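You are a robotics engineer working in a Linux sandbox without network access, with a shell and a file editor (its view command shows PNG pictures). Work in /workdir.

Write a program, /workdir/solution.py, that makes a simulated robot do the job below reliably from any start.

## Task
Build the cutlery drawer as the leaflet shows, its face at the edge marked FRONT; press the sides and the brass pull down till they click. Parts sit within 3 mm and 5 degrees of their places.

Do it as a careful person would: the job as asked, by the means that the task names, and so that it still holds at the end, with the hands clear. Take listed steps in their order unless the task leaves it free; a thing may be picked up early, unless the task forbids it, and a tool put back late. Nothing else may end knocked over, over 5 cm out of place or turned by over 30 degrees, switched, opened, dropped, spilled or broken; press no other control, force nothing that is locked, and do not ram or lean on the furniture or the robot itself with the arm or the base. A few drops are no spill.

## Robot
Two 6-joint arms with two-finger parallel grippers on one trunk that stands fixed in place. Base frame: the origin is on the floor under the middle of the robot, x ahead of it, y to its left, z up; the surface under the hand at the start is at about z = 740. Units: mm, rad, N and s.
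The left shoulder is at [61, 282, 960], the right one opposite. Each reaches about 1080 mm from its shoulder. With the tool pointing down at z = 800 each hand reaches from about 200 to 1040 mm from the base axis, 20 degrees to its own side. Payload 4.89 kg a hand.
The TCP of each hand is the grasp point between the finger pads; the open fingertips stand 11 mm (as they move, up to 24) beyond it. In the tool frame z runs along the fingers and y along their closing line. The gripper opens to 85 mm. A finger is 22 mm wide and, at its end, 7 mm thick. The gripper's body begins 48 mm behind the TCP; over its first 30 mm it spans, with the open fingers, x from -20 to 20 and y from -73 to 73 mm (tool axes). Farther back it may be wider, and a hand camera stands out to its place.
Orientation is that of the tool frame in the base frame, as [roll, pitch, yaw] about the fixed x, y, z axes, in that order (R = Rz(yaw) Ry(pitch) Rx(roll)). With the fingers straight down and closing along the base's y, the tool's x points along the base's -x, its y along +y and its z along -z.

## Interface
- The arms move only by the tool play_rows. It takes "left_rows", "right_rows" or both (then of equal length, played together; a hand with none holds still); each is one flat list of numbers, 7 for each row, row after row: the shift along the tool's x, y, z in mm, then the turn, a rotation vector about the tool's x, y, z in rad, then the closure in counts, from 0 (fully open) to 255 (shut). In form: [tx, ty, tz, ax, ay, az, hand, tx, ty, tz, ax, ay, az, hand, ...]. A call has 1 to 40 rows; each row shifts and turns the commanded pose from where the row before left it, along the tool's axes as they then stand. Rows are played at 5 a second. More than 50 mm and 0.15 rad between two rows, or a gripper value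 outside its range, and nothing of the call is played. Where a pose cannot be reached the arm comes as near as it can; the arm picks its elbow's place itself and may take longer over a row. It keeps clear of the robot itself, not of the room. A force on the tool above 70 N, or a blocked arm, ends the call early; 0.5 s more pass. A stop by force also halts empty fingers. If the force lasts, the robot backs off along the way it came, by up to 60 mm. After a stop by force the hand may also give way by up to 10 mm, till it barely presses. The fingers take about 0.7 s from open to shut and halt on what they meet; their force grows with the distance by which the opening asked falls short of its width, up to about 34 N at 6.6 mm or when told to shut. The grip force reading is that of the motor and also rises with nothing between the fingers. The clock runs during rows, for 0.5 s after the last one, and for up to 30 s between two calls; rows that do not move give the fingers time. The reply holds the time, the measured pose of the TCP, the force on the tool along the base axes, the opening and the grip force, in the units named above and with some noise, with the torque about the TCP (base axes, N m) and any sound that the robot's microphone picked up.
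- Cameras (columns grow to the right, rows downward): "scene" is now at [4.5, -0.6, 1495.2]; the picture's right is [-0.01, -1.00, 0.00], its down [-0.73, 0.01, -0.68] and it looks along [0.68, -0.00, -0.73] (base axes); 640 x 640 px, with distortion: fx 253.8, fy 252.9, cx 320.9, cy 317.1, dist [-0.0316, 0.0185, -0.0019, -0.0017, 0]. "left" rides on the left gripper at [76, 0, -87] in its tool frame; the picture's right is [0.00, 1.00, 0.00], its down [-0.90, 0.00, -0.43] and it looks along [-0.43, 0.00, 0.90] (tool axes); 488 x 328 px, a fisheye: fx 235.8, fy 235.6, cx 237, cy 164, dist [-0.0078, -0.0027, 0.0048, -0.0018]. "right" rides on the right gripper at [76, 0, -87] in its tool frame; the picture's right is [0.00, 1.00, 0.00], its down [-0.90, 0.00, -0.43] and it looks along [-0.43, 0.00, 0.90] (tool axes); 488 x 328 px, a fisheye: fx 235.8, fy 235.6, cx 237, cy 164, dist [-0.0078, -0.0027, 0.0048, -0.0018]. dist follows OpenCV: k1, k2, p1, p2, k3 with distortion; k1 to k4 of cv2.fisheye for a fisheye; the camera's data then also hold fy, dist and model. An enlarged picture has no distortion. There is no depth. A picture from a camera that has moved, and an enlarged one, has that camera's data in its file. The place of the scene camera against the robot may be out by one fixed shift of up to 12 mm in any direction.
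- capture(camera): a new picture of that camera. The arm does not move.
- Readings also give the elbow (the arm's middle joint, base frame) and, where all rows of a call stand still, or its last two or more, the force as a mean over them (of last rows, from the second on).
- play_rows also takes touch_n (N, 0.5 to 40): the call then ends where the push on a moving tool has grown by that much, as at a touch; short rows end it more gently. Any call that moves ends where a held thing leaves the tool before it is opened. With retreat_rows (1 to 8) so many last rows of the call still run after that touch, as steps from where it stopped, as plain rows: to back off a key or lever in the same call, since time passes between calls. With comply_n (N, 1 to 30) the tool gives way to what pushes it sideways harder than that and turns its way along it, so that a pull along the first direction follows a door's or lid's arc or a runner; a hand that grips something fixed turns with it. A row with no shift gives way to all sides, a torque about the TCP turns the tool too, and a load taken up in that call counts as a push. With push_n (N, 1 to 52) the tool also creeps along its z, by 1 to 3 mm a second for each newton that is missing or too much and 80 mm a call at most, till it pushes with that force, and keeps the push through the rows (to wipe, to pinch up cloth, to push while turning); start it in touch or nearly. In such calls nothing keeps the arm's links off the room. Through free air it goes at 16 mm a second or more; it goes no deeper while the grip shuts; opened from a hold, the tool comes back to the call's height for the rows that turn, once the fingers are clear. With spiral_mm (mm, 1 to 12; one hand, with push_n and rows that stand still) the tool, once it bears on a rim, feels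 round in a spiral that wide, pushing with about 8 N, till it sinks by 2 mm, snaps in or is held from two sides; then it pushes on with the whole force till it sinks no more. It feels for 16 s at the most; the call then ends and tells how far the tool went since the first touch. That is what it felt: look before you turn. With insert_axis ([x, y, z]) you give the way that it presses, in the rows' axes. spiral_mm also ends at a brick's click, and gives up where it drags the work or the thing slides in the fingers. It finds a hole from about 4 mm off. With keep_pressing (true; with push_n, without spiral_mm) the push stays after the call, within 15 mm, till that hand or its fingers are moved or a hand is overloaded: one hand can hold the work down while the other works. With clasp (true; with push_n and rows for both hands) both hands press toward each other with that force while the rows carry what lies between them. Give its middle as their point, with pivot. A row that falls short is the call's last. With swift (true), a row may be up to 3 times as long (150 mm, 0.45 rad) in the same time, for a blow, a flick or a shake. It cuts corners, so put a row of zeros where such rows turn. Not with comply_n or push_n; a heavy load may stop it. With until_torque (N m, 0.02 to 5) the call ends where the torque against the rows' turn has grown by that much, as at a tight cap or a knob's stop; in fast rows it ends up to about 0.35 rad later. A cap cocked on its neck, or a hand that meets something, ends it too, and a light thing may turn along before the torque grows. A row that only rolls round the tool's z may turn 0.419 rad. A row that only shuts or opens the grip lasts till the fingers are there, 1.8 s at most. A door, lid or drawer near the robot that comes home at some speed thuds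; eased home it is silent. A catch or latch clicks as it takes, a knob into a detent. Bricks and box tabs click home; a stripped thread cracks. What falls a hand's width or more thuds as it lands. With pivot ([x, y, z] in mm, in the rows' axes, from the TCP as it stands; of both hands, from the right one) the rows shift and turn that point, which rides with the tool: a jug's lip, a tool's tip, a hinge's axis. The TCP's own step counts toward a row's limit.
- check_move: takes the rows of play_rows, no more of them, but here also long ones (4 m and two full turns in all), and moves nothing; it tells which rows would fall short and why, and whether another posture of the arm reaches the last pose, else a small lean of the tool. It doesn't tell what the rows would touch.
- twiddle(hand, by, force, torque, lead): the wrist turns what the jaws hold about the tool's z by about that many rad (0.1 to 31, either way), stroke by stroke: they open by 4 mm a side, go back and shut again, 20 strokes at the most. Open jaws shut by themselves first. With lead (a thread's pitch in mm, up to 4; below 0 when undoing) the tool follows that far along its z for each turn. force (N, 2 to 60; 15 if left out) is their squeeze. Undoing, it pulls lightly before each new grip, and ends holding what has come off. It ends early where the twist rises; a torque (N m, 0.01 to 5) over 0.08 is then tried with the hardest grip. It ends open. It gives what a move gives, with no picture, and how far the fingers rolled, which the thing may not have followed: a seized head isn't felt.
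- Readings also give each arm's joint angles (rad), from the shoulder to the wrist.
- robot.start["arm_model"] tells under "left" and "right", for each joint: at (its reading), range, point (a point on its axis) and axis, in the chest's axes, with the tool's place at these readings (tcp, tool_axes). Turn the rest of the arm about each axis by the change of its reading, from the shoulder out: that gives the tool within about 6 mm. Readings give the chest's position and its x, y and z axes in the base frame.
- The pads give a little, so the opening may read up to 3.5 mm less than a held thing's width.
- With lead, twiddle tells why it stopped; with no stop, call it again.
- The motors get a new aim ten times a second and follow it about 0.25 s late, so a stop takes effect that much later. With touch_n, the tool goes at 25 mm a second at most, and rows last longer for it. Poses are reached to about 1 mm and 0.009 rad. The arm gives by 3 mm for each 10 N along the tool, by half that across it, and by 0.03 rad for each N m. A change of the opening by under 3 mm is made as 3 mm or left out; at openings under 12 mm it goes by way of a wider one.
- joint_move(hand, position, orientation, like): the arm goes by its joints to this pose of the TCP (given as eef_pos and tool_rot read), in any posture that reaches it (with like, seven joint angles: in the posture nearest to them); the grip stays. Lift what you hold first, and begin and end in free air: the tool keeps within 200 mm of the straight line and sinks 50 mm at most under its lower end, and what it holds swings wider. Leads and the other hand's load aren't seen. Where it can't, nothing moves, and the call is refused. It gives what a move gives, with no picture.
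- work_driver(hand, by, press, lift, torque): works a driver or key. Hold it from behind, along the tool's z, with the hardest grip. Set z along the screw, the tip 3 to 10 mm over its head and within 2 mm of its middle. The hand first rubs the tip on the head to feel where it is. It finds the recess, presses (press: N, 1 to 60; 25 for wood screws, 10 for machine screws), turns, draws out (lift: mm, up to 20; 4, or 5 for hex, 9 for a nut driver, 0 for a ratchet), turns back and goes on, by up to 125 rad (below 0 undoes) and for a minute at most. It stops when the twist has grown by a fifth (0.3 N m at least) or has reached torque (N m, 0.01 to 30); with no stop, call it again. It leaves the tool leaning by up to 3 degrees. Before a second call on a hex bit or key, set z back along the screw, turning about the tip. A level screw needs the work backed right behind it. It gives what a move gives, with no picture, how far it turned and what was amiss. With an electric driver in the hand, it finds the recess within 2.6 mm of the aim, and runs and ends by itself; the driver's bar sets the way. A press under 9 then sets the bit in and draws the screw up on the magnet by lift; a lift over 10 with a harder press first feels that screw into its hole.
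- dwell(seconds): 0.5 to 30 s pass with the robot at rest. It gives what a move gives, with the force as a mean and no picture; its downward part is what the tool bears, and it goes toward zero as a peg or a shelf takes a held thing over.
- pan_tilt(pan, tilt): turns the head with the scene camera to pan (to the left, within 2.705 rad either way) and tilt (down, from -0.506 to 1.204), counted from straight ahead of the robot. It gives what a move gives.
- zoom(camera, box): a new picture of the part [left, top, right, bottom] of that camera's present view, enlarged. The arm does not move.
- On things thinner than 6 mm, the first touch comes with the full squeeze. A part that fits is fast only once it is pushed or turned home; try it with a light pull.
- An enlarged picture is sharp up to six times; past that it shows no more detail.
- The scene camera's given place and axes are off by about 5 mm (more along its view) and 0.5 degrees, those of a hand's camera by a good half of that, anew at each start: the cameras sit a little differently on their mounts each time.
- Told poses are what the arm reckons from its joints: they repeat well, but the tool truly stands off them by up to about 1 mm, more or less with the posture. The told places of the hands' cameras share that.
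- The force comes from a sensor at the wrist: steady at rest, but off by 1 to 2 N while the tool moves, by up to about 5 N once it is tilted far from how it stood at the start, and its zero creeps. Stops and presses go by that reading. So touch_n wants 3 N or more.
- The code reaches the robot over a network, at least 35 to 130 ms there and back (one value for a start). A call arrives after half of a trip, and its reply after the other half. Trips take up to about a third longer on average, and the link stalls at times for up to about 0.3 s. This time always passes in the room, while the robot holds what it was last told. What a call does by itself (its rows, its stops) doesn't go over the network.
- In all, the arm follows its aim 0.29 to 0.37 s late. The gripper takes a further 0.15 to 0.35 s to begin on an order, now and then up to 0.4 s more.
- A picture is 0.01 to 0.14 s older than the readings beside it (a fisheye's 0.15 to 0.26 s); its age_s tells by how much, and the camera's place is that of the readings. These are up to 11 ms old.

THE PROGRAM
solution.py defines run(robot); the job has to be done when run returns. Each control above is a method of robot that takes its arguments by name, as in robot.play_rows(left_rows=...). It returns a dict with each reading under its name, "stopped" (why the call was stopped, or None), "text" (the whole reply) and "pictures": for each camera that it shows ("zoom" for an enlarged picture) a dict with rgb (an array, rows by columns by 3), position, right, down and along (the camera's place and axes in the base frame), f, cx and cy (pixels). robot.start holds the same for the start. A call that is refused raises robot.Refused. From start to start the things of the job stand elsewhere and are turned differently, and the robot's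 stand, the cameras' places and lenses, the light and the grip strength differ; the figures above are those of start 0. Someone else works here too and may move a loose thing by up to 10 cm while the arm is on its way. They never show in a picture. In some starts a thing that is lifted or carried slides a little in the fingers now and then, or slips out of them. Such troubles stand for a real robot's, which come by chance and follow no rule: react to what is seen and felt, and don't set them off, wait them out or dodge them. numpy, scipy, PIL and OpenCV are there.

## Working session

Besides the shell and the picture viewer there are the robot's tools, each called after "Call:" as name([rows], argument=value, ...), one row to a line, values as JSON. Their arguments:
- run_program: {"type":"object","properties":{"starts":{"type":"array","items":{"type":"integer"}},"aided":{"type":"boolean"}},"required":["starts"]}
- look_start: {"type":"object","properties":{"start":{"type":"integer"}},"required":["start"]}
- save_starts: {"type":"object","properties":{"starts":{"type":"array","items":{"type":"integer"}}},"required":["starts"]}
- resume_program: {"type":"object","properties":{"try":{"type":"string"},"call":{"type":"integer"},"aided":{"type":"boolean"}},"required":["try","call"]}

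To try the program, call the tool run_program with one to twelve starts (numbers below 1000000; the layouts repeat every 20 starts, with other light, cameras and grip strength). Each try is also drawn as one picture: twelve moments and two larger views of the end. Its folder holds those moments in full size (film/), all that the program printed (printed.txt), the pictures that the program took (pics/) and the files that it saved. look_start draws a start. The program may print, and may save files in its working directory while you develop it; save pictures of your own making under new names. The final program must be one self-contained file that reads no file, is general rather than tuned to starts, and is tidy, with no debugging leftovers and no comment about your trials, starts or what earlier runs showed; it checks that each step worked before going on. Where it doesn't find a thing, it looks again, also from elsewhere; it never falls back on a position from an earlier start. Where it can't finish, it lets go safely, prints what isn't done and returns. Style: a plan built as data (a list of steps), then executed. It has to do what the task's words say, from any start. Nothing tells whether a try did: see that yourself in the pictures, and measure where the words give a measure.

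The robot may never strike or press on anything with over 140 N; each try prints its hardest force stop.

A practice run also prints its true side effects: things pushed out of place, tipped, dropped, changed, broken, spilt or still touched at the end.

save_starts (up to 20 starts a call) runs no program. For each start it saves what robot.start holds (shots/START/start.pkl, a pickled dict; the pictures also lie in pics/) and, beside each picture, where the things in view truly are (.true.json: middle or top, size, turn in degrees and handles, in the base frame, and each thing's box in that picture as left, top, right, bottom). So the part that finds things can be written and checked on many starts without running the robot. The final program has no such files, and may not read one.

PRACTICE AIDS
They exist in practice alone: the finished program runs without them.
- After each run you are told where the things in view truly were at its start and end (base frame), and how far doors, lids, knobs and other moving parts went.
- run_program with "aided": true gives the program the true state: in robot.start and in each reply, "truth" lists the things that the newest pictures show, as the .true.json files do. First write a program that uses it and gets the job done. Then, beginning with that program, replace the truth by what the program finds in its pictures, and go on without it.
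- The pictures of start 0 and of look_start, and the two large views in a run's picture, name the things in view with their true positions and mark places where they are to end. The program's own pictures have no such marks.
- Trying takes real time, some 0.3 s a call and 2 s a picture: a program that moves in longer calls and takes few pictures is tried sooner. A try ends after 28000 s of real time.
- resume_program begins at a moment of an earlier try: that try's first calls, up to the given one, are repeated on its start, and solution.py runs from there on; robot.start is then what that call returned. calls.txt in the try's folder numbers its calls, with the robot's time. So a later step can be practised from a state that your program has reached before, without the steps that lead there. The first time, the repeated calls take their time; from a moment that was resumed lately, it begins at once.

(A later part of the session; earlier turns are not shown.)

```bash
cd /workdir && cat src/85_skills*
```

```text
# ---------------------------------------------------------------------------------------------
# What the hands do
# ---------------------------------------------------------------------------------------------

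HELD = (0.8, 0.05, 4.0, 0.0005, 0.05, 0.0005)
SLIDES = [shift(z=sink) @ spin(Y, tilt) for sink in (0, -6) for tilt in (0, -0.07, 0.07, -0.18, 0.18)]
STILL_HELD = (0.4, 0.05, 0.6, 0.0005, 0.002, 0.0005)
SEATED = (1.5, 1.5, 4.0, 0.03, 0.03, 0.01)
MISFITS = [shift(z=rise) for rise in (0, 5, 11)] + [shift(y=off) for off in (-9, -4, 4, 9)]
LOOK_DISTANCE = 110.0


def stand_off(cell, tool, opening):
    """The tool's pose, backed off till the fingers, open or shut, are clear of everything."""
    obstacles, fingers = cell.world.obstacles(), gripper_boxes(opening) + gripper_boxes(0)
    poses = [tool @ shift(z=-back) for back in np.arange(15.0, 120.0, 3.0)]
    return next((pose for pose in poses if fingers.at(pose).gap(obstacles) > 6), poses[-1])


def close_on(arm, part, grasp):
    """Slide the open fingers over the part and shut them on it."""
    start = arm.aim
    met = arm.touch(part.pose @ grasp.tool, 8)
    if not met:
        arm.set_opening(0)
    if met or abs(arm.opening - grasp.width) > 3.5:
        arm.set_opening(grasp.opening)
        arm.move(start, step=15.0)
        raise Setback(f"the {arm.side} hand got no hold of the {part.name}")
    error = difference(arm.pose, part.pose @ grasp.tool) * (1, 0, 1, 0, 1, 0)
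    arm.load, arm.grasp = part, grasp
    arm.hold = inverse(grasp.tool @ make_pose(error[:3], error[3:]))


def take(cell, arm, part, grasp):
    """Look at the part from some way off and from close by, then take hold of it."""
    arm.set_opening(grasp.opening)
    cell.travel(arm, within_reach(arm, part.pose @ grasp.tool @ shift(z=-LOOK_DISTANCE)))
    pictures = cell.close_ups(arm, part)
    confirm(cell.world, part, pictures)
    cell.travel(arm, stand_off(cell, part.pose @ grasp.tool, grasp.opening))
    confirm(cell.world, part, cell.close_ups(arm, part), earlier=pictures)
    arm.move(stand_off(cell, part.pose @ grasp.tool, grasp.opening))
    close_on(arm, part, grasp)


def let_go(cell, arm):
    """Open the fingers and draw them off the part."""
    arm.load = None
    arm.set_opening(arm.grasp.opening)
    arm.move(stand_off(cell, arm.aim, arm.grasp.opening), step=15.0)


def lift(cell, arm):
    """Raise the load straight up till it is free."""
    part, start = arm.load, arm.aim
    height = free_height(part.boxes(), cell.world.obstacles(without=[part]), 6.0) + 10
    if arm.touch(raised(start, height), 15):
        arm.touch(start, 15)
        let_go(cell, arm)
        raise Setback(f"the {part.name} is stuck")


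def pick(cell, transfer, part):
    """Pick the part up, unless the arm holds it already."""
    if transfer.arm.load is not part:
        cell.engage(transfer.arm)
        take(cell, transfer.arm, part, transfer.grasp)
        lift(cell, transfer.arm)


def show_load(cell, arm):
    """If the scene camera sees a thin load edge on, turn it; returns whether it was turned."""
    place, obstacles = arm.load.pose[:3, 3], cell.world.obstacles(without=[arm.load])
    sight = unit(cell.overview.eye - place)
    if arm.grasp.width > 20 or abs(arm.aim[:3, 1] @ sight) > 0.4:
        return False
    for turn, inward in itertools.product((0.5, -0.5, 0.8, -0.8, 1.2, -1.2), (0, 40)):
        nearer = place + inward * toward_base(arm, place)
        pose = shift(*nearer) @ spin(Z, turn) @ shift(*-place) @ arm.aim
        posture = arm.posture(pose)
        if (abs(pose[:3, 1] @ sight) > 0.5 and clearance(arm.moving().at(pose), obstacles) > 12
                and posture.easy and abs(posture.turn - arm.posture(arm.aim).turn) < 2):
            cell.travel(arm, pose)
            return True
    return False


def measure_load(cell, arm, with_drawer=False, anew=True):
    """Measure how the load sits between the pads, along which it may have slid."""
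    world, part, tool = cell.world, arm.load, arm.pose
    pictures = cell.close_ups(arm, part, from_afar=True)
    drawer = measure_drawer(world, pictures) if with_drawer else []
    pivot = tool @ shift(z=6) @ spin(Y, np.arctan2(tool[2, 0], tool[2, 2]))
    spread, starts = (HELD, SLIDES) if anew else (STILL_HELD, [np.eye(4)])
    measure_part(world, part, pictures, pivot, spread, starts, drawer)
    arm.hold = inverse(tool) @ part.pose


def set_down(cell, arm, goal):
    """Carry the load to a place on the table and leave it there."""
    part = arm.load
    cell.travel(arm, raised(goal, TRAVEL_MARGIN + 5) @ inverse(arm.hold))
    show_load(cell, arm)
    measure_load(cell, arm)
    cell.travel(arm, raised(goal, 8) @ inverse(arm.hold))
    arm.touch(raised(goal, -6) @ inverse(arm.hold), 4)
    part.pose = goal
    let_go(cell, arm)


def hand_over(cell, part, giver, meeting, taker):
    """Pass the part from one hand to the other."""
    pick(cell, giver, part)
    cell.travel(giver.arm, meeting @ inverse(giver.arm.hold))
    measure_load(cell, giver.arm)
    take(cell, taker.arm, part, taker.grasp)
    let_go(cell, giver.arm)
    cell.travel(giver.arm, giver.arm.aim @ shift(z=-50))
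    cell.rest(giver.arm)


def line_up(cell, arm, tool_at, height):
    """Bring the load to this height over its seat, and correct its place by sight."""
    world, part = cell.world, arm.load
    cell.travel(arm, tool_at(height + 20))
    edge_on = show_load(cell, arm)
    measure_load(cell, arm, with_drawer=True)
    if edge_on:
        cell.travel(arm, tool_at(height + 20))
    for _ in range(4):
        arm.move(tool_at(height))
        expected = inverse(world.bottom.pose) @ part.pose
        measure_load(cell, arm, with_drawer=True, anew=not edge_on)
        if apart(part.shape, inverse(world.bottom.pose) @ part.pose, expected) < 1.5:
            break
    arm.move(tool_at(height))


def pass_rim(arm, tool_at, rim):
    """Ease the load past a rim, shaking it a little; returns whether it hangs free again."""
    arm.play([arm.aim] * 3)
    free = arm.force[2]
    if arm.touch(tool_at(rim + 1.5), 8):
        return False
    shakes = [(0, 0, -1), (1, 0, -1.5), (0, 1, -1.5), (-1, 0, -2), (0, -1, -2), (0, 0, -3), (0, 0, -4.5)]
    poses = [tool_at(rim + z, 1.2 * x, 1.2 * y) for x, y, z in shakes for _ in range(2)]
    stopped = arm.play(poses + poses[-1:] * 2, touch_n=20)
    log('   rim', rim, 'force', arm.force - (0, 0, free), arm.moment, stopped)
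    return not stopped and arm.force[2] - free < 2.5


def insert(cell, arm, step, seat):
    """Hold the load over its seat, line it up by sight and lower it in."""
    world, part, top = cell.world, arm.load, step.rims[0]

    def tool_at(height, x=0.0, y=0.0):
        lead = step.lead * np.clip(height / top, 0, 1)
        return world.bottom.pose @ shift(x, y - lead, height) @ seat @ inverse(arm.hold)

    cell.engage(arm)
    for _ in range(3):
        line_up(cell, arm, tool_at, top + 5)
        if all(pass_rim(arm, tool_at, rim) for rim in step.rims):
            arm.touch(tool_at(-3), 20)
        short = (inverse(world.bottom.pose) @ part.pose)[2, 3] - seat[2, 3]
        log('   short %.1f' % short)
        if cell.link.clicked or short < 4.0:
            return let_go(cell, arm)
        arm.move(raised(arm.aim, top + 20 - short), step=14.0)
    world.drawer_doubted = True
    raise Setback(f"the {part.name} doesn't go in")


def fingertip_on(cell, places):
    """Set shut fingertips on the first of the places; returns their arm."""
    plan = plan_fingertip(cell.arms, places, cell.world.obstacles())
    if plan is None:
        raise Setback("no hand reaches the place to press on")
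    arm, pose = plan
    cell.engage(arm)
    arm.set_opening(0)
    cell.travel(arm, raised(pose, 15))
    if not arm.touch(raised(pose, -12), 5):
        arm.move(raised(pose, 15))
        raise Setback("there was nothing to press on")
    return arm


def press(cell, part, place, force):
    """Press down on a place on the part's top; returns the tool's pose at the end of that."""
    arm = fingertip_on(cell, [carry(part.pose, (*place, part.shape.half[2]))])
    start = arm.aim
    arm.play([start] * 10, push_n=force)
    pressed = arm.pose
    log('   pressed', arm.pose[:3, 3] - start[:3, 3], arm.force, 'excess %.1f' % gripper_boxes(0).at(pressed).gap(part.boxes()))
    arm.move(raised(start, 15), step=15.0)
    return pressed


def drag(cell, part, place, way, force):
    """Draw a part over the table with the fingertips, which press on a place on its top."""
    arm = fingertip_on(cell, [place, place + way])
    poses = arm.way(arm.aim, shift(*way) @ arm.aim, max(5.0, np.linalg.norm(way) / 36))
    arm.play([arm.aim] * 3 + poses, push_n=force)
    part.pose = shift(*way) @ part.pose
    arm.move(raised(arm.aim, 30), step=15.0)


def inspect(cell, part, seat):
    """Look at a part in its seat; returns its shift and turn from there."""
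    world, place = cell.world, part.pose[:3, 3]
    arm = min(cell.arms, key=lambda arm: np.linalg.norm(arm.aim[:3, 3] - place))
    if np.linalg.norm(arm.aim[:3, 3] - place) < 150:
        cell.travel(arm, within_reach(arm, arm.aim @ shift(z=-60)))
    else:
        cell.view(arm, place, 220)
    pictures = cell.close_ups(arm, part, from_afar=True)
    drawer = measure_drawer(world, pictures)
    part.pose = world.bottom.pose @ seat
    score = measure_part(world, part, pictures, part.pose, SEATED, MISFITS, drawer)
    if score < 0.35 and not cell.link.clicked:
        part.lose()
        raise Setback(f"the {part.name} isn't in its seat")
    log('   off', (difference(part.pose, world.bottom.pose @ seat) * K6).round(1))
    return difference(part.pose, world.bottom.pose @ seat)


def get_clear(cell):
    """Raise the hands that are low."""
    world = cell.world
    for arm in cell.arms:
        arm.aim = arm.pose
        boxes = arm.moving().at(arm.aim)
        if boxes.lowest() < TABLE + 110:
            height = free_height(boxes, world.obstacles(without=[arm.load]), 8.0)
            arm.touch(raised(arm.aim, height + (0 if arm.load else 15)), 15)
        if not arm.load and arm.aim[2, 3] < TABLE + 140:
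            cell.travel(arm, within_reach(arm, raised(arm.aim, TABLE + 150 - arm.aim[2, 3])))
```

```bash
cd /workdir && cat src/20_shapes* src/50_arm* src/60_world*
```

```text
# ---------------------------------------------------------------------------------------------
# The parts.  Each has x along its length, y across it and z up, about its middle.
# ---------------------------------------------------------------------------------------------

HALF_TURN = {"x": spin(X, np.pi), "y": spin(Y, np.pi), "z": spin(Z, np.pi)}


@dataclass
class Edges:
    """Points on a shape's edges.  The normals of the two faces that meet there are as long as
    these faces are wide.  Details are the edges that tell the shape from its likes."""
    points: np.ndarray
    tangents: np.ndarray
    normals: np.ndarray
    details: np.ndarray

    def __getitem__(self, which):
        return Edges(*(values[which] for values in vars(self).values()))

    def __add__(self, other):
        return Edges(*map(np.concatenate, zip(vars(self).values(), vars(other).values())))

    def at(self, pose):
        turn = pose[:3, :3].T
        return Edges(carry(pose, self.points), self.tangents @ turn, self.normals @ turn,
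                     self.details)


def convex_edges(solid, cuts, spacing):
    """The outer edges of what is left of the solid boxes once the cuts are taken away."""
    boxes = solid + cuts
    points, axes, owners = [], [], []
    for owner, (centre, half) in enumerate(zip(boxes.centres, boxes.halves)):
        for axis, signs in itertools.product(range(3), itertools.product((-1, 1), repeat=2)):
            count = max(int(2 * half[axis] / spacing), 2 * int(half[axis] > 1.2))
            for along in (np.arange(count) + 0.5) / max(count, 1) * 2 - 1:
                points.append(centre + half * np.roll([along, *signs], axis))
                axes.append(np.roll(np.eye(3), -axis, 0))
                owners.append(owner)
    points, axes, owners = np.array(points), np.array(axes), np.array(owners)
    sides = np.array(list(itertools.product((-1.0, 1.0), repeat=2)))
    probes = [points + 0.1 * side @ axes[:, 1:] for side in sides]
    filled = np.array([solid.contain(probe) & ~cuts.contain(probe) for probe in probes]).T
    widths = np.maximum(2 * axes[:, [2, 1]] @ boxes.halves[owners][..., None], 4)
    normals = -sides[filled.argmax(1)][:, :, None] * axes[:, 1:] * widths
    return Edges(points, axes[:, 0], normals, owners > 0)[filled.sum(1) == 1]


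def hole_rim(centre, radius):
    angles = np.linspace(0, 2 * np.pi, 12, endpoint=False)
    outward = np.c_[np.cos(angles), np.sin(angles), 0 * angles]
    return Edges(centre + radius * outward, np.cross(Z, outward),
                 np.tile(2 * radius * Z, (12, 2, 1)), np.ones(12, bool))


class Shape:
    """A kind of part: its colour, its solid boxes, the boxes to hold it by, its edges and the
    half turns that leave it alike."""

    def __init__(self, colour, size, solid=None, cuts=(), alike="", spacing=4.0):
        self.colour, self.half = colour, np.array(size) / 2
        self.hull = self.holds = Boxes(np.zeros(3), np.eye(3), self.half)
        self.boxes = self.hull if solid is None else Boxes.spans(*solid)
        self.edges = convex_edges(self.boxes, Boxes.spans(*cuts), spacing)
        self.symmetries = [np.eye(4)] + [HALF_TURN[axis] for axis in alike]


def grooves(size, side, places, width, depth):
    _, y, z = np.array(size) / 2
    return [(x - width / 2, x + width / 2, side * y, side * (y - depth), -z, z) for x in places]


def board(colour, size, front_grooves=(), back_grooves=(), alike="y"):
    """A board whose corners are tapered to lead it into its grooves."""
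    cuts = grooves(size, -1, front_grooves, 8.6, 4) + grooves(size, 1, back_grooves, 8.6, 4)
    shape = Shape(colour, size, cuts=cuts, alike=alike, spacing=3.0)
    points = shape.edges.points
    inside = shape.half - np.abs(points)
    near_end, near_top = np.clip(1 - inside[:, 0] / 10, 0, 1), np.clip(1 - inside[:, 2] / 8, 0, 1)
    points[:, 0] -= np.sign(points[:, 0]) * 2.0 * near_end * near_top
    points[:, 1] *= 1 - 1.4 / shape.half[1] * near_end * near_top
    return shape


def side_shape(inner_face):
    size = (270, 14, 68)
    dowels = [(x - 3.5, x + 3.5, -3.5, 3.5, -43, -34) for x in (-100, 100)]
    return Shape("pine", size, [(-135, 135, -7, 7, -34, 34), *dowels],
                 grooves(size, inner_face, (-123, 58, 123), 12.6, 5), spacing=3.0)


def bottom_shape():
    shape = Shape("pine", (260, 270, 12), alike="z")
    for x, y in itertools.product((-123, 123), (-100, 100)):
        shape.edges += hole_rim((x, y, 6), 4.3)
    return shape


def face_shape():
    hooks = [(side * 95, side * 115, *span) for side in (-1, 1)
             for span in ((9.5, 32.5, 29.5, 31.5), (29, 32.5, 9.5, 29.5))]
    return Shape("white", (290, 19, 95), [(-145, 145, -9.5, 9.5, -47.5, 47.5), *hooks],
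                 [(-26, 26, -9.5, 9.5, 44.5, 47.5)], spacing=3.0)


def till_shape():
    walls = [(-114, 114, side * 23, side * 28, -7, 11) for side in (-1, 1)]
    walls += [(x - 3, x + 3, -23, 23, -7, 11) for x in (-111, 0, 111)]
    shape = Shape("pine", (228, 56, 22), [(-114, 114, -28, 28, -11, -7), *walls], alike="z")
    shape.holds = shape.hull + shape.boxes[[1, 2, 4]]
    return shape


def pull_shape():
    legs = [(-25, 25, y - 1.5, y + 1.5, -8, 5) for y in (-19.5, -3, 19.5)]
    return Shape("brass", (50, 42, 16), [(-25, 25, -21, 21, 5, 8), *legs],
                 [(-25, 25, -4.6, -3.6, 7.6, 8)], spacing=2.0)


LONG_SLOTS, SHORT_SLOTS = (-58, 0, 58), (-38.7, 38.7)
SHAPES = {
    "bottom": bottom_shape(),
    "left side": side_shape(-1),
    "right side": side_shape(1),
    "inner front": board("pine", (241.4, 12, 68), back_grooves=LONG_SLOTS),
    "back": board("pine", (241.4, 12, 68), front_grooves=SHORT_SLOTS),
    "cross divider": board("walnut", (241.4, 12, 45), LONG_SLOTS, SHORT_SLOTS),
    "long divider": board("walnut", (176.4, 8, 45), alike="xyz"),
    "short divider": board("walnut", (60.4, 8, 45), alike="xyz"),
    "face": face_shape(),
    "pull": pull_shape(),
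    "till": till_shape(),
    "leaflet": Shape("white", (430, 4, 305), spacing=8.0),
}


# ---------------------------------------------------------------------------------------------
# The arms
# ---------------------------------------------------------------------------------------------

FULL_OPENING = 85.0
POINT_DOWN = np.diag([-1.0, 1.0, -1.0, 1.0])
CAMERA_MOUNT = shift(76, 0, -87) @ spin(Y, -0.445)
TURN_LIMIT = 3.02
LINK_WIDTHS = np.array([120.0, 115.0, 95.0, 90.0, 90.0, 85.0])


def tip_reach(opening):
    """How far the fingertips stand beyond the TCP."""
    return 24.0 - 57.0 * (1 - np.sqrt(1 - ((opening / 2 - 6.5) / 57.0) ** 2))


@lru_cache(maxsize=None)
def gripper_boxes(opening):
    """The gripper with its camera, in the tool frame; the first four boxes are the fingers."""
    pad, tip = opening / 2, tip_reach(opening)
    knuckle = 57 + 5 * opening / FULL_OPENING, -63 - 24 * opening / FULL_OPENING
    layers = [(11, pad, pad + 7.5, tip - 38, tip),
              (11, pad + 3, pad + 13, tip - 38, tip - 10),
              (14, pad, pad + 21, tip - 45, tip - 38),
              (14, pad, pad + 31.5, tip - 57, tip - 45),
              (19, 7 + pad / 4, pad + 20, -60, tip - 50),
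              (20, 0, knuckle[0] + 7, -95, -56)]
    spans = [(-x, x, side * y0, side * y1, z0, z1)
             for x, y0, y1, z0, z1 in layers for side in (-1, 1)]
    couplers = Boxes.bars([(0, side * (pad + 25.5), tip - 51) for side in (-1, 1)],
                          [(0, side * knuckle[0], knuckle[1]) for side in (-1, 1)], 13, 22)
    body = Boxes.spans(*spans, (-19, 19, -36, 36, -62, -51), (-30, 30, -42, 42, -88, -64),
                       (-40, 40, -44, 44, -200, -88), (-58, -30, -18, 18, -126, -79))
    camera = Boxes.spans((-13, 13, -16, 16, -30, -1), (-48, -13, -7, 7, -24, -11))
    return body + couplers + camera.at(CAMERA_MOUNT)


def look_down(place, yaw=0.0):
    return shift(*place) @ spin(Z, yaw) @ POINT_DOWN


@dataclass
class Posture:
    """How an arm stands: its reach to spare, its last joint's angle and its links' ends."""
    spare: float
    turn: float
    links: np.ndarray

    @property
    def feasible(self):
        return self.spare > -2 and abs(self.turn) < TURN_LIMIT

    @property
    def easy(self):
        """Whether there is room left for corrections."""
        return self.spare > 4 and abs(self.turn) < TURN_LIMIT - 0.05

    @property
    def strain(self):
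        return max(0, 30 - self.spare) / 25 + 10 * max(0, abs(self.turn) - TURN_LIMIT + 0.2)

    def boxes(self):
        return Boxes.bars(self.links[:-1], self.links[1:], LINK_WIDTHS, LINK_WIDTHS, X + 0.3 * Y)


class Arm:
    """One arm: its kinematics, its moves and its load, whose pose in the tool frame is the hold."""

    def __init__(self, link, side):
        self.link, self.side = link, side
        self.sign = 1.0 if side == "left" else -1.0
        model = link.readings["arm_model"][side]
        points, across = np.array(model["point"]), unit(np.array(model["axis"][1]))
        in_plane = points - np.outer((points - points[0]) @ across, across)
        tool_z = np.array(model["tool_axes"])[2]
        wrist_axis = np.array(model["axis"][5])
        wrist = points[5] + wrist_axis * ((points[6] - points[5]) @ wrist_axis)
        self.base = np.array(link.readings["chest position"]) + points[0]
        self.upper = np.linalg.norm(in_plane[3] - in_plane[1])
        self.fore = np.linalg.norm(in_plane[4] - in_plane[3])
        self.offset = (wrist - points[0]) @ across
        self.wrist_length = abs((wrist - points[4]) @ wrist_axis)
        self.tool_length = abs((model["tcp"] - wrist) @ tool_z)
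        self.aim, self.closure = self.pose, 0
        self.load, self.hold, self.grasp = None, None, None

    @property
    def pose(self):
        pose = shift(*self.link.readings[f"{self.side}_eef_pos"])
        angles = self.link.readings[f"{self.side}_tool_rot"]
        pose[:3, :3] = Rotation.from_euler("xyz", angles).as_matrix()
        return pose

    @property
    def opening(self):
        return self.link.readings[f"{self.side}_gripper_width"]

    @property
    def force(self):
        return np.array(self.link.readings[f"{self.side}_force"])

    @property
    def moment(self):
        return np.array(self.link.readings[f"{self.side}_moment"])

    def boxes(self):
        return gripper_boxes(round(self.opening)).at(self.pose) + self.posture(self.pose).boxes()

    def moving(self):
        """The boxes of the gripper and its load, in the tool frame."""
        gripper = gripper_boxes(round(self.opening))
        return gripper + self.load.shape.boxes.at(self.hold) if self.load else gripper

    def posture(self, pose):
        """The elbow-up posture that gives this pose."""
        wrist = pose[:3, 3] - self.tool_length * pose[:3, 2] - self.base
        radius = max(np.hypot(*wrist[:2]), 200.0)
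        azimuth = np.arctan2(wrist[1], wrist[0]) - np.arcsin(self.offset / radius)
        ahead = np.array([np.cos(azimuth), np.sin(azimuth), 0.0])
        across = np.array([-ahead[1], ahead[0], 0.0])
        tool_ahead, tool_up = pose[:3, 2] @ ahead, pose[2, 2]
        bend = np.hypot(tool_ahead, tool_up)
        wrist_axis = (tool_ahead * Z - tool_up * ahead) / max(bend, 1e-6)
        end = wrist - self.wrist_length * wrist_axis - self.offset * across
        span = np.linalg.norm(end)
        spare = min(self.upper + self.fore - 4 - span, span - 260, 400 * (bend - 0.45))
        cosine = (span ** 2 + self.upper ** 2 - self.fore ** 2) / (2 * span * self.upper)
        rise = np.arctan2(end[2], end @ ahead) + np.arccos(np.clip(cosine, -1, 1))
        elbow = self.upper * (np.cos(rise) * ahead + np.sin(rise) * Z)
        inside = self.offset * across
        links = self.base + np.array([inside, elbow + inside, elbow, end, end + inside, wrist,
                                      wrist + 140 * pose[:3, 2]])
        turn = np.arctan2(wrist_axis @ pose[:3, 1], -wrist_axis @ pose[:3, 0])
        return Posture(spare, turn, links)

    def way(self, start, goal, step=45.0, turn_step=0.13):
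        """Poses on the straight way to the goal; the wrist turns round the side it has room on."""
        axis = np.cross(start[:3, 2], goal[:3, 2])
        swing = unit(axis) * np.arctan2(np.linalg.norm(axis), start[:3, 2] @ goal[:3, 2])
        twist = heading(inverse(make_pose(turn=swing) @ start) @ goal)
        by_joint = self.posture(goal).turn - self.posture(start).turn
        twist += 2 * np.pi * round((by_joint - twist) / (2 * np.pi))
        travel = goal[:3, 3] - start[:3, 3]
        count = int(max(1, np.ceil(np.linalg.norm(travel) / step),
                        np.ceil(np.hypot(twist, np.linalg.norm(swing)) / turn_step)))
        return [moved_to(make_pose(turn=swing * t) @ start @ spin(Z, twist * t),
                         start[:3, 3] + travel * t) for t in np.arange(1, count + 1) / count]

    def rows(self, poses):
        """The rows that lead through the poses, with the aim that each one leaves."""
        rows, aims, aim = [], [], self.aim
        for pose in poses:
            step = difference(pose, aim)
            step = np.r_[step[:3].round(1), step[3:].round(4)]
            aim = aim @ make_pose(step[:3], step[3:])
            rows.append([*map(float, step), self.closure])
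            aims.append(aim)
        return rows, aims

    def play(self, poses, **options):
        """Move through the poses; returns why the move was stopped, or None."""
        for first in range(0, len(poses), 40):
            rows, aims = self.rows(poses[first:first + 40])
            reply = self.link.call("play_rows", **{f"{self.side}_rows": sum(rows, [])}, **options)
            self.aim = self.pose if reply["stopped"] or "push_n" in options else aims[-1]
            if self.load:
                self.follow_load(reply["stopped"] or "")
            if reply["stopped"]:
                return reply["stopped"]
        return None

    def follow_load(self, stop):
        self.load.pose = self.pose @ self.hold
        if "left the tool" in stop or self.opening < self.grasp.width - 4.5:
            part, self.load = self.load, None
            part.lose()
            raise Setback(f"the {part.name} slipped out of the {self.side} hand")

    def move(self, *goals, step=45.0):
        """Go through free air, on straight ways through the goals, and come to rest at the last."""
        poses = [self.aim]
        for goal in goals:
            poses += self.way(poses[-1], goal, step)
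        for _ in range(3):
            stopped = self.play(poses[1:] + poses[-1:])
            if stopped:
                raise Setback(f"the {self.side} hand was stopped: {stopped}")
            astray = np.abs(difference(self.pose, goals[-1]))
            if astray[:3].max() < 1.0 and astray[3:].max() < 0.009:
                return
            self.aim = self.pose
            poses = [self.aim, *self.way(self.aim, goals[-1])]
        if astray[:3].max() > 6:
            raise Setback(f"the {self.side} hand fell short of its goal")

    def touch(self, goal, force):
        """Go slowly toward the goal; returns whether something was met on the way."""
        return self.play(self.way(self.aim, goal, 4.0), touch_n=force) is not None

    def set_opening(self, opening):
        closure = int(round(255 * (1 - np.clip(opening / FULL_OPENING, 0, 1))))
        if closure != self.closure:
            self.closure = closure
            self.play([self.aim])


class Link:
    """The line to the robot; it keeps the newest readings, and notes when a catch clicks."""

    def __init__(self, robot):
        self.robot = robot
        self.readings = dict(robot.start)
        self.clicked = False

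    def call(self, control, **arguments):
        try:
            reply = getattr(self.robot, control)(**arguments)
        except self.robot.Refused as refusal:
            raise Setback(f"{control} was refused: {refusal}") from refusal
        self.readings.update(reply)
        heard = reply["text"].partition("heard:")[2]
        self.clicked |= "snap" in heard or "click" in heard
        return reply


# ---------------------------------------------------------------------------------------------
# What is known of the things on the table
# ---------------------------------------------------------------------------------------------

RACK_FLOOR, RACK_HEIGHT = 10.0, 22.0


def seat(name, x, y, foot=12.0, yaw=0.0):
    """A part's pose in the bottom's frame: x to the right, y away from the edge marked FRONT."""
    return shift(x, y, foot - 6 + SHAPES[name].half[2]) @ spin(Z, yaw)


@dataclass(eq=False)
class Part:
    """A thing with its pose, None while that isn't known, and its seat once it is built in."""
    name: str
    pose: np.ndarray = None
    seat: np.ndarray = None
    last_pose: np.ndarray = None

    @property
    def shape(self):
        return SHAPES[self.name]

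    def boxes(self):
        return self.shape.boxes.at(self.pose)

    def lose(self):
        self.last_pose, self.pose, self.seat = self.pose, None, None


def joined(boxes):
    return sum(boxes, Boxes())


def upright(shape, pose):
    """Of the poses that leave the shape alike, the one whose z points most upward."""
    return max((pose @ turn for turn in shape.symmetries), key=lambda alike: round(alike[2, 2], 1))


def squared(pose):
    """The pose, turned so that the axis that is nearest to the upright is truly upright."""
    axis = pose[:3, np.abs(pose[2, :3]).argmax()]
    turn = np.cross(axis * np.sign(axis[2]), Z)
    return moved_to(spin(unit(turn), np.arcsin(np.linalg.norm(turn))) @ pose, pose[:3, 3])


def nearest_alike(shape, pose, other):
    """Of the poses that leave the shape alike, the one nearest to the other."""
    return min((pose @ turn for turn in shape.symmetries), key=lambda alike: apart(shape, alike, other))


def apart(shape, pose, other):
    """How far the shape's corners move, at the most, from one pose to the other."""
    corners = shape.hull.corners()[0]
    return np.linalg.norm(carry(pose, corners) - carry(other, corners), axis=1).max()


def rack_slot(shape, pose):
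    """The piece of rack under a part that stands in one."""
    foot = pose[2, 3] - shape.half[2] - TABLE
    if abs(pose[2, 2]) < 0.999 or abs(foot - RACK_FLOOR) > 3.5 or shape.half[1] > 10:
        return Boxes()
    length, width = min(shape.half[0] + 5, 66), shape.half[1] + 8
    slot = Boxes.spans((-length, length, -width, width, 0, RACK_HEIGHT))
    return slot.at(shift(*pose[:2, 3], TABLE) @ spin(Z, heading(pose)))


class World:
    """The parts, the leaflet, the racks and the table's extent."""

    def __init__(self, names):
        self.bottom, self.leaflet = Part("bottom", seat=np.eye(4)), Part("leaflet")
        self.parts = [self.bottom] + [Part(name) for name in names]
        self.racks, self.drawer_doubted = Boxes(), False
        self.table = np.array([[400.0, -650.0], [1300.0, 650.0]])

    @property
    def built(self):
        return [part for part in self.parts if part.seat is not None]

    @property
    def loose(self):
        return [part for part in self.parts if part.seat is None and part.pose is not None]

    def next_part(self, name):
        """A part of this name that isn't built in yet."""
        return next(part for part in self.parts if part.name == name and part.seat is None)

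    def solids(self, without=()):
        """The boxes of the parts and the leaflet."""
        boxes = joined(part.boxes() for part in self.parts
                       if part.pose is not None and part not in without)
        if self.leaflet.pose is None or self.leaflet in without:
            return boxes
        foot = self.leaflet.pose @ shift(z=-self.leaflet.shape.half[2])
        prop = Boxes.spans((-215, 215, 80, 220, 0, 110)).at(
            shift(*foot[:3, 3]) @ spin(Z, heading(foot)))
        return boxes + self.leaflet.boxes().grown(10) + prop

    def obstacles(self, without=()):
        return self.solids(without) + self.racks

    def racked(self, part):
        slot = rack_slot(part.shape, part.pose)
        return len(slot) > 0 and slot.grown(-6).gap(self.racks) < 0

    def on_table(self, boxes, margin):
        return within(self.table + [[margin], [-margin]], boxes.corners()).all()

    def around(self, place, distance):
        """The region of the table that lies round a place."""
        return np.clip(place[:2] + [[-distance], [distance]], *self.table)

    def set_drawer(self, pose):
        for part in self.built:
            part.pose = pose @ part.seat

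    def drawer(self):
        """The bottom and what is built on it, as one shape without the edges in its joints."""
        shape = copy.copy(self.bottom.shape)
        solids = [part.shape.boxes.at(part.seat) for part in self.built]
        shape.boxes, shape.edges = joined(solids), shape.edges[:0]
        for index, part in enumerate(self.built):
            edges = part.shape.edges.at(part.seat)
            others = joined(solids[:index] + solids[index + 1:]).grown(1.5)
            shape.edges += edges[~others.contain(edges.points)]
        return shape

    def imagined(self):
        """A copy to try plans in."""
        other = copy.copy(self)
        other.parts = [copy.copy(part) for part in self.parts]
        other.bottom = other.parts[0]
        return other
```

```bash
cd /workdir && cat src/70_planning* src/75_cell*
```

```text
# ---------------------------------------------------------------------------------------------
# Planning of grasps, ways and places
# ---------------------------------------------------------------------------------------------

WIDEST_GRASP = 70.0
GRASP_DEPTHS = (32.0, 24.0, 17.0, 13.5)
GRASP_TILTS = (0.0, -0.17, 0.17, -0.35, 0.35, -0.52, 0.52, -0.7, 0.7)
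GRASP_OFFSETS = (0.0, -20.0, 20.0, -40.0, 40.0, -70.0, 70.0)
TRAVEL_MARGIN = 20.0


@dataclass
class Grasp:
    """The tool's pose in the part's frame, the width held and the opening to come with."""
    tool: np.ndarray
    width: float
    opening: int
    cost: float


@lru_cache(maxsize=None)
def grasps(name, axis, sign):
    """The grasps that come at the shape along one of its axes, the firmest first."""
    shape, found = SHAPES[name], []
    inward = sign * np.eye(3)[axis]
    for centre, half in zip(shape.holds.centres, shape.holds.halves):
        deepest = 2 * half[axis] - 2
        depths = sorted({min(depth, deepest) for depth in GRASP_DEPTHS})
        for closing, flip in itertools.product({0, 1, 2} - {axis}, (1, -1)):
            width, across = 2 * half[closing], flip * np.eye(3)[closing]
            along = np.cross(across, inward)
            frame = np.eye(4)
            frame[:3] = np.column_stack([along, across, inward, centre - half[axis] * inward])
            for depth, tilt, offset in itertools.product(depths, GRASP_TILTS, GRASP_OFFSETS):
                if width > WIDEST_GRASP or abs(offset) > max(abs(half @ along) - 25, 0):
                    continue
                tip = shift(offset + depth / 2 * np.tan(tilt), 0, depth - 11 * abs(np.sin(tilt)))
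                tool = frame @ tip @ spin(Y, tilt) @ shift(z=-tip_reach(width))
                cost = (6 * abs(tilt) + abs(offset) / 14 + (depths[-1] - depth) / 7
                        + abs(centre @ across) / 20)
                found.append(Grasp(tool, width, int(width + (18 if width > 15 else 14)), cost))
                found.append(Grasp(tool, width, int(width + 8), cost + 1.5))
    return sorted(found, key=lambda grasp: grasp.cost)


def grasps_from_above(part):
    axis = int(np.abs(part.pose[2, :3]).argmax())
    return grasps(part.name, axis, -np.sign(part.pose[2, axis]))


def raised(pose, height):
    return shift(z=height) @ pose


def clearance(boxes, obstacles):
    return min(boxes.gap(obstacles), boxes.lowest() - TABLE)


def free_height(boxes, obstacles, margin):
    """How far the boxes have to rise to be clear of the obstacles."""
    return next((height for height in np.arange(margin, 200.0, 2.0)
                 if boxes.at(shift(z=height)).gap(obstacles) >= margin), 200.0)


def holder(arms, part):
    return next((arm for arm in arms if arm.load is part), None)


class Spot:
    """A pose at which a part is to be taken or let go, with the obstacles there."""

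    def __init__(self, shape, pose, obstacles):
        self.pose, self.own, self.obstacles = pose, shape.boxes.at(pose), obstacles
        self.lift = free_height(self.own, obstacles, 6.0) + 12

    def cost(self, arm, grasp):
        """What it costs the arm to use this grasp here; infinite if it can't."""
        tool, strain = self.pose @ grasp.tool, 0.0
        for pose in (tool, raised(tool, self.lift), tool @ shift(z=-60)):
            posture = arm.posture(pose)
            strain = max(strain, posture.strain)
            if tool[2, 2] > -0.7 or not posture.easy:
                return np.inf
        gripper = gripper_boxes(grasp.opening)
        if (gripper.at(tool).gap(self.own) < 1
                or gripper_boxes(round(grasp.width)).at(tool).lowest() < TABLE + 1):
            return np.inf
        hand = joined(gripper.at(tool @ shift(z=-back)) for back in (0, 20, 45))
        room = (hand + arm.posture(tool).boxes().grown(12)).gap(self.obstacles, 6.0)
        return strain + max(0, 6 - room) / 2 if room > 1.2 else np.inf


@dataclass
class Transfer:
    """Which arm holds a part, how, and the pose at which it takes it or lets go of it."""
    arm: Arm
    grasp: Grasp
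    goal: np.ndarray
    cost: float


def ways_to_hold(arms, obstacles, part):
    """The ways to take the part where it is, the firmest first; or the way it is held."""
    arm = holder(arms, part)
    if arm:
        yield Transfer(arm, replace(arm.grasp, tool=inverse(arm.hold), cost=0.0), part.pose, 0.0)
        return
    spot = Spot(part.shape, part.pose, obstacles)
    for grasp, arm in itertools.product(grasps_from_above(part), arms):
        cost = grasp.cost + spot.cost(arm, grasp)
        if np.isfinite(cost):
            yield Transfer(arm, grasp, part.pose, cost)


def ways_to_seat(arms, obstacles, name, goal):
    """The ways to hold a part at its goal, or at a pose that is alike."""
    for turn in SHAPES[name].symmetries:
        yield from ways_to_hold(arms, obstacles, Part(name, goal @ turn))


def plan_transfer(arms, world, part, goal, holds=None):
    """The best way to take the part to the goal, or to a pose that is alike; None if there is none."""
    obstacles = world.obstacles(without=[part])
    spots = [Spot(part.shape, goal @ turn, obstacles) for turn in part.shape.symmetries]
    best = Transfer(None, None, None, np.inf)
    for hold in ways_to_hold(arms, obstacles, part) if holds is None else holds:
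        arm, grasp = hold.arm, hold.grasp
        if grasp.cost > best.cost:
            break
        for spot in spots:
            turns = [arm.posture(pose @ grasp.tool).turn for pose in (part.pose, spot.pose)]
            cost = hold.cost + spot.cost(arm, grasp) + 0.15 * abs(turns[1] - turns[0])
            if cost < best.cost:
                best = Transfer(arm, grasp, spot.pose, cost)
    return best if best.arm else None


def varied(holds, count):
    """The best of the holds, but only one for each place and slant of a hand."""
    chosen = {}
    for hold in sorted(holds, key=lambda hold: hold.cost):
        tool = hold.grasp.tool
        mark = *np.rint(tool[:3, :3].ravel() * 2), *np.rint(tool[:3, 3] @ tool[:3, :2] / 15)
        chosen.setdefault((hold.arm.side, *mark), hold)
    return list(chosen.values())[:count]


def plan_meeting(world, part, giver, taker):
    """A pose of the part above the table at which both hands can hold it; None if there is none."""
    tools = giver.grasp.tool, taker.grasp.tool
    across = unit(carry(tools[1], -240 * Z) - carry(tools[0], -240 * Z))
    down = tools[0][:3, 2] + tools[1][:3, 2] - 0.1 * tools[0][:3, 0]
    ahead = unit(np.cross(down, across))
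    frame = np.eye(4)
    frame[:3, :3] = np.column_stack([ahead, across, np.cross(ahead, across)])
    facing = spin(Z, np.pi * (giver.arm.sign > 0)) @ inverse(frame)
    obstacles = world.obstacles(without=[part])
    leans = sorted(itertools.product((0, -0.4, 0.4), (0, -0.4, 0.4), (0, -0.4, 0.4, -0.8, 0.8)),
                   key=np.linalg.norm)
    for height, lean, ahead in itertools.product((140, 190, 250), leans, (170, 90)):
        pose = make_pose((world.table[0, 0] + ahead, 0, TABLE + height), lean) @ facing
        sides = []
        for hold in (giver, taker):
            poses = [pose @ hold.grasp.tool @ shift(z=-back) for back in (0, 110)]
            postures = [hold.arm.posture(tool) for tool in poses]
            if all(posture.easy and posture.strain < 0.5 for posture in postures):
                sides.append((joined(gripper_boxes(hold.grasp.opening).at(tool) for tool in poses),
                              joined(posture.boxes() for posture in postures)))
        if len(sides) == 2 and sides[0][1].gap(sides[1][1]) > 30 and clearance(
                joined([*sides[0], *sides[1], part.shape.boxes.at(pose)]), obstacles) > 30:
            return pose
    return None


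def plan_handover(arms, world, part, goal):
    """How one hand takes the part, where it passes it on, and how the other takes it to the goal."""
    obstacles = world.obstacles(without=[part])
    pairs = itertools.product(varied(ways_to_hold(arms, obstacles, part), 60),
                              varied(ways_to_seat(arms, obstacles, part.name, goal), 60))
    tried = 0
    for giver, taker in sorted(pairs, key=lambda pair: pair[0].cost + pair[1].cost):
        hands = (joined(gripper_boxes(hold.grasp.opening).at(hold.grasp.tool @ shift(z=-back))
                        for back in (0, 25, 50)) for hold in (giver, taker))
        if giver.arm is not taker.arm and tried < 30 and Boxes.gap(*hands, 13.0) > 12:
            meeting, tried = plan_meeting(world, part, giver, taker), tried + 1
            if meeting is not None:
                return giver, meeting, taker
    return None


def finished_drawer(steps):
    return SHAPES["bottom"].boxes + joined(SHAPES[step.part].boxes.at(step.seat) for step in steps)


def reach_to_spare(arm, name, pose, lift):
    """The arm's spare reach with the tool pointing down at the part's top, lifted."""
    return arm.posture(look_down(pose[:3, 3] + (SHAPES[name].half[2] + lift) * Z)).spare


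def swept(boxes, start, goal):
    """The boxes at several points of a straight push from the start to the goal."""
    return joined(boxes.at(moved_to(start, place))
                  for place in np.linspace(start[:3, 3], goal[:3, 3], 5))


def in_the_way(world, site, steps):
    """The loose parts that would hinder the bottom's way to the site or the work there."""
    path = swept(world.bottom.shape.boxes, world.bottom.pose, site)
    drawer = finished_drawer(steps).at(site)
    return [part for part in world.loose if not world.racked(part)
            and (part.boxes().gap(path) < 12 or part.boxes().gap(drawer, 80) < 50)]


def rehearse(arms, world, site, steps):
    """The cost of all transfers with the bottom at the site."""
    world, total = world.imagined(), 0.0
    for part in in_the_way(world, site, steps):
        part.pose = None
    world.set_drawer(site)
    for step in steps:
        part, goal = world.next_part(step.part), site @ step.seat
        if not any(ways_to_seat(arms, world.obstacles(without=[part]), part.name, goal)):
            total += 100
        elif part.pose is not None:
            transfer = plan_transfer(arms, world, part, goal)
            total += min(transfer.cost if transfer else np.inf, 20 if world.racked(part) else 8)
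        part.pose, part.seat = goal, step.seat
    return total


def plan_site(arms, world, steps):
    """Where on the table the arms can best build the drawer."""
    start, finished, bottom = world.bottom.pose, finished_drawer(steps), world.bottom.shape.boxes
    movable = [part for part in world.loose if not world.racked(part)]
    fixed = world.obstacles(without=[world.bottom, *movable])
    room = min(bottom.at(start).gap(fixed) - 2, 10)
    fetchers = {part.name: [arm for arm in arms if reach_to_spare(arm, part.name, part.pose, 0) > 0]
                for part in world.loose if part not in movable}
    options = []
    for dx, dy in itertools.product(range(0, -300, -12), range(-120, 121, 20)):
        site = shift(dx, dy) @ start
        overhang = world.table[0, 0] - bottom.at(site).corners()[..., 0].min()
        if (dx or dy) and (overhang > 15 or swept(bottom, start, site).gap(fixed) < room):
            continue
        spares = np.array([max(reach_to_spare(arm, step.part, site @ step.seat, 70)
                               for arm in fetchers.get(step.part) or arms) for step in steps])
        cost = (np.sum(np.maximum(25 - spares, 0) ** 2) / 600 + max(0, overhang + 10) / 12
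                + max(0, 40 - finished.at(site).gap(fixed)) / 8 + np.hypot(dx, dy) / 100
                + 2 * bool(dx or dy) + 3 * len(in_the_way(world, site, steps)))
        options.append((cost, site))
    options.sort(key=lambda option: option[0])
    best, least = start, np.inf
    for cost, site in options[:40:2]:
        if cost > options[0][0] + (least - 20) / 4 + 1:
            break
        total = cost + rehearse(arms, world, site, steps)
        if total < least:
            best, least = site, total
    return best


def plan_parking(arms, world, part, keep_clear, onward=None):
    """A transfer that sets the part down, as it stands, at a free spot; if an onward goal is
    given, at one from which it can be taken there."""
    obstacles = world.obstacles(without=[part])
    holds = varied(ways_to_hold(arms, obstacles, part), 40)
    holds.sort(key=lambda hold: hold.grasp.cost)
    arm = holder(arms, part)
    rest = moved_to(squared(POINT_DOWN @ arm.hold if arm else part.pose), (0, 0, 0))
    rest = spin(Z, heading(part.pose) - heading(rest)) @ rest
    rest = raised(rest, TABLE - part.shape.boxes.at(rest).lowest())
    topples = part.shape.hull.at(rest).lowest() > TABLE + 1
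    if not holds or (topples and onward is not None):
        return None
    spots = [(np.hypot(x - part.pose[0, 3], y - part.pose[1, 3]) + 30 * abs(turn)
              + 2 * max(0, min(np.hypot(x - arm.base[0], y - arm.base[1]) for arm in arms) - 750),
              x, y, turn)
             for x, y, turn in itertools.product(range(440, 960, 25), range(-700, 701, 35),
                                                 np.arange(-3, 5) * np.pi / 4)]
    for margin in (65.0, 40.0, 25.0):
        poses = (shift(x, y) @ spin(Z, turn) @ rest for _, x, y, turn in sorted(spots))
        free = (pose for pose in poses for boxes in [part.shape.hull.at(pose)]
                if world.on_table(boxes, 25) and boxes.gap(obstacles + keep_clear, margin) == margin)
        for pose in itertools.islice(free, 0, 180, 3):
            transfer = plan_transfer(arms, world, part, pose, holds)
            if transfer and (onward is None or plan_transfer(arms, world, part, onward, ways_to_hold(
                    arms, obstacles, Part(part.name, transfer.goal)))):
                return transfer
    return None


def toward_base(arm, place):
    return unit((arm.base - place) * (1, 1, 0))


def leaning_out(arm, place, lean, turn, aside=0.0):
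    """The tool at a place, pointing down but for leans away from the arm's base and aside."""
    outward = -toward_base(arm, place)
    tool = look_down((0, 0, 0), np.arctan2(outward[1], outward[0]) + turn)
    return moved_to(make_pose(turn=lean * np.cross(outward, Z) + aside * outward) @ tool, place)


def viewpoint(arm, target, distance, turn, obstacles):
    """A pose of the tool, well above the table, from which its camera looks at the target."""
    for lean in np.arange(0, 0.85, 0.05):
        pose = leaning_out(arm, target, lean, turn)
        pose = moved_to(pose, 2 * target - carry(pose @ CAMERA_MOUNT, distance * Z))
        pose = raised(pose, max(0, TABLE + 150 - pose[2, 3]))
        if arm.posture(pose).easy and gripper_boxes(FULL_OPENING).at(pose).gap(obstacles) > 25:
            return pose
    return None


def plan_fingertip(arms, places, obstacles):
    """An arm and a pose that sets its shut fingertips on the first of the places, with room to
    carry them on to the others; None if there is none."""
    options = []
    for arm, lean, aside, turn in itertools.product(
            arms, np.arange(7) / 10, (0, -0.3, 0.3), np.arange(-4, 5) / 2):
        pose = leaning_out(arm, places[0], lean, turn, aside) @ shift(z=-tip_reach(0))
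        poses = [shift(*(place - places[0])) @ pose for place in places]
        postures = [arm.posture(raised(pose, height)) for pose in poses for height in (-15, 30)]
        if all(posture.easy for posture in postures):
            hand = joined(gripper_boxes(0).at(raised(pose, 8)) for pose in poses)
            room = (hand + postures[0].boxes().grown(8)).gap(obstacles, 6.0)
            cost = (8 * np.hypot(lean, aside) + max(posture.strain for posture in postures) - room
                    + 0.1 * abs(postures[0].turn - arm.posture(arm.pose).turn)
                    + np.linalg.norm(arm.pose[:3, 3] - places[0]) / 400)
            options += [(cost, arm, pose)] if room > 0 else []
    return min(options, key=lambda option: option[0])[1:] if options else None


def top_of(part):
    """The middle of the part's upper face."""
    return part.pose[:3, 3] + part.shape.half[np.abs(part.pose[2, :3]).argmax()] * Z


def plan_drag(arms, world, part):
    """A shift over the table that brings a part to where it is easier to take; or None."""
    obstacles, boxes, options = world.obstacles(without=[part]), part.shape.hull, []
    room = min(part.boxes().gap(obstacles) - 1, 12)
    for angle, length in itertools.product(np.arange(12) * np.pi / 6, (50, 90, 140)):
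        way = length * spin(Z, angle)[:3, 0]
        goal = shift(*way) @ part.pose
        if world.on_table(boxes.at(goal), 25) and swept(boxes, part.pose, goal).gap(obstacles) >= room:
            holds = itertools.islice(ways_to_hold(arms, obstacles.grown(8), Part(part.name, goal)), 8)
            options.append((min((hold.cost for hold in holds), default=np.inf) + length / 100, way))
    top = top_of(part)
    return next((way for cost, way in sorted(options, key=lambda option: option[0])
                 if np.isfinite(cost) and plan_fingertip(arms, [top, top + way], obstacles)), None)


def within_reach(arm, pose):
    """The pose, drawn toward the arm's base till the arm reaches it."""
    for distance in range(0, 400, 10):
        nearer = shift(*(distance * toward_base(arm, pose[:3, 3]))) @ pose
        if arm.posture(nearer).spare > 8:
            return nearer
    return pose


def plan_route(arm, start, goal, moving, obstacles):
    """Poses to go through to the goal, low but clear of the obstacles.  The moving boxes are
    those of the gripper and its load, in the tool frame."""
    ends = [(end[:3, 3], max(clearance(moving.at(end), obstacles), 0)) for end in (start, goal)]

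    def free(pose):
        posture = arm.posture(pose)
        wanted = min(gap - 1 + max(0, np.linalg.norm(pose[:3, 3] - place) - 60) / 4
                     for place, gap in ends)
        return (posture.feasible and posture.boxes().gap(obstacles) > 10
                and clearance(moving.at(pose), obstacles) >= min(wanted, TRAVEL_MARGIN))

    def passable(corners):
        ways = (arm.way(first, second, 25.0, 0.12) for first, second in zip(corners, corners[1:]))
        return all(free(pose) for way in ways for pose in way)

    def routes():
        yield [goal]
        heights = np.arange(min(start[2, 3], goal[2, 3]), 1150, 12.0)
        overheads = [[within_reach(arm, raised(end, max(0, height - end[2, 3])))
                      for end in (start, goal)] for height in heights]
        for first, last in overheads:
            way = arm.way(first, last)
            middle = way[len(way) // 2]
            yield [first, last, goal]
            yield [first, shift(*(100 * toward_base(arm, middle[:3, 3]))) @ middle, last, goal]
        random = np.random.default_rng(0)
        for first, last in random.choice(overheads + [[start, goal]], 150):
            turned, moved = random.choice([first, *arm.way(first, last)], 2)
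            detour = moved_to(turned, moved[:3, 3] + random.uniform((-200, -200, 0), 200))
            yield [first, detour, last, goal]

    route = next((corners for corners in routes() if passable([start, *corners])), None)
    if route is None:
        raise Setback(f"the {arm.side} hand has no clear way")
    return route


# ---------------------------------------------------------------------------------------------
# The robot in its surroundings
# ---------------------------------------------------------------------------------------------

HAND_MOUNT = (1.8, 1.8, 4.5, 0.004, 0.004, 0.004)
SCENE_MOUNT = (10.0, 10.0, 12.0, 0.01, 0.01, 0.01)
HAND_DRIFT = (0.3, 0.4, 0.6, 0.001, 0.001, 0.001)
SCENE_DRIFT = (1.5, 1.5, 2.0, 0.0005, 0.0005, 0.002)
REST_PLACE = np.array([420.0, 680.0, 1030.0])


def surroundings(place, radius):
    return place + radius * np.array([X, -X, Y, -Y])


class Cell:
    """The arms, the cameras and what is known of the table."""

    def __init__(self, robot, names):
        self.link, self.world = Link(robot), World(names)
        self.arms = [Arm(self.link, side) for side in HANDS]
        self.mounts = {side: Estimate(np.eye(4), HAND_MOUNT) for side in HANDS}
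        self.mounts["scene"] = Estimate(np.eye(4), SCENE_MOUNT)
        self.overview = self.picture(robot.start["pictures"]["scene"], "scene")

    def other(self, arm):
        return self.arms[1 - self.arms.index(arm)]

    def picture(self, data, camera):
        return Picture(data, self.mounts[camera], joined(arm.boxes() for arm in self.arms))

    def capture(self, arm):
        reply = self.link.call("capture", camera=arm.side)
        return self.picture(reply["pictures"][arm.side], arm.side)

    def zoom(self, camera, view, points):
        """An enlarged picture of the part of the camera's view that shows the points."""
        pixels = view.project(points)
        low, high = pixels.min(0), pixels.max(0)
        size = np.clip((high - low).max() + 6, view.size.max() / 7, view.size.min())
        corner = np.clip((low + high - size) / 2, 0, view.size - size)
        box = [int(value) for value in (*corner, *(corner + size))]
        return self.picture(self.link.call("zoom", camera=camera, box=box)["pictures"]["zoom"], camera)

    def from_afar(self, place, radius):
        """The scene camera's picture of what lies within the radius of a place."""
        return self.zoom("scene", self.overview, surroundings(place, radius))

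    def close_ups(self, arm, part, from_afar=False):
        """The hand's picture of the part, enlarged too if that is small.  With the scene camera's
        picture added, both cameras get mounts of their own that may be fitted to agree."""
        pictures = [self.capture(arm)]
        corners = part.shape.hull.at(part.pose).grown(12).corners()[0]
        if np.ptp(pictures[0].project(corners), axis=0).max() < 220:
            pictures.append(self.zoom(arm.side, pictures[0], corners))
        if from_afar:
            mount = Estimate(self.mounts[arm.side].pose, HAND_DRIFT)
            for picture in pictures:
                picture.mount = mount
            pictures.append(self.from_afar(part.pose[:3, 3] - 20 * Z, part.shape.half[0] + 60))
            pictures[-1].mount = Estimate(self.mounts["scene"].pose, SCENE_DRIFT)
        return pictures

    def travel(self, arm, goal):
        """Move the arm, with its load, clear of all that is known."""
        obstacles = self.world.obstacles(without=[arm.load]) + self.other(arm).boxes()
        arm.move(*plan_route(arm, arm.aim, goal, arm.moving(), obstacles))

    def rest(self, arm):
        """Take the arm out of the way."""
        pose = look_down(REST_PLACE * (1, arm.sign, 1))
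        if np.linalg.norm(arm.pose[:3, 3] - pose[:3, 3]) > 20:
            self.travel(arm, pose)

    def engage(self, arm):
        """Leave the table to this arm."""
        self.rest(self.other(arm))

    def view(self, arm, target, distance, turn=0.0):
        """A picture of the target by the arm's camera, or None if the arm can't get there."""
        pose = viewpoint(arm, target, distance, turn, self.world.obstacles())
        if pose is None:
            return None
        self.engage(arm)
        self.travel(arm, pose)
        if not arm.load:
            arm.set_opening(FULL_OPENING)
        return self.capture(arm)

    def nearest(self, place):
        """The arms, first the one that is at work or else nearer to the place."""
        return sorted(self.arms, key=lambda arm: (not arm.load, np.linalg.norm(arm.base - place)))
```

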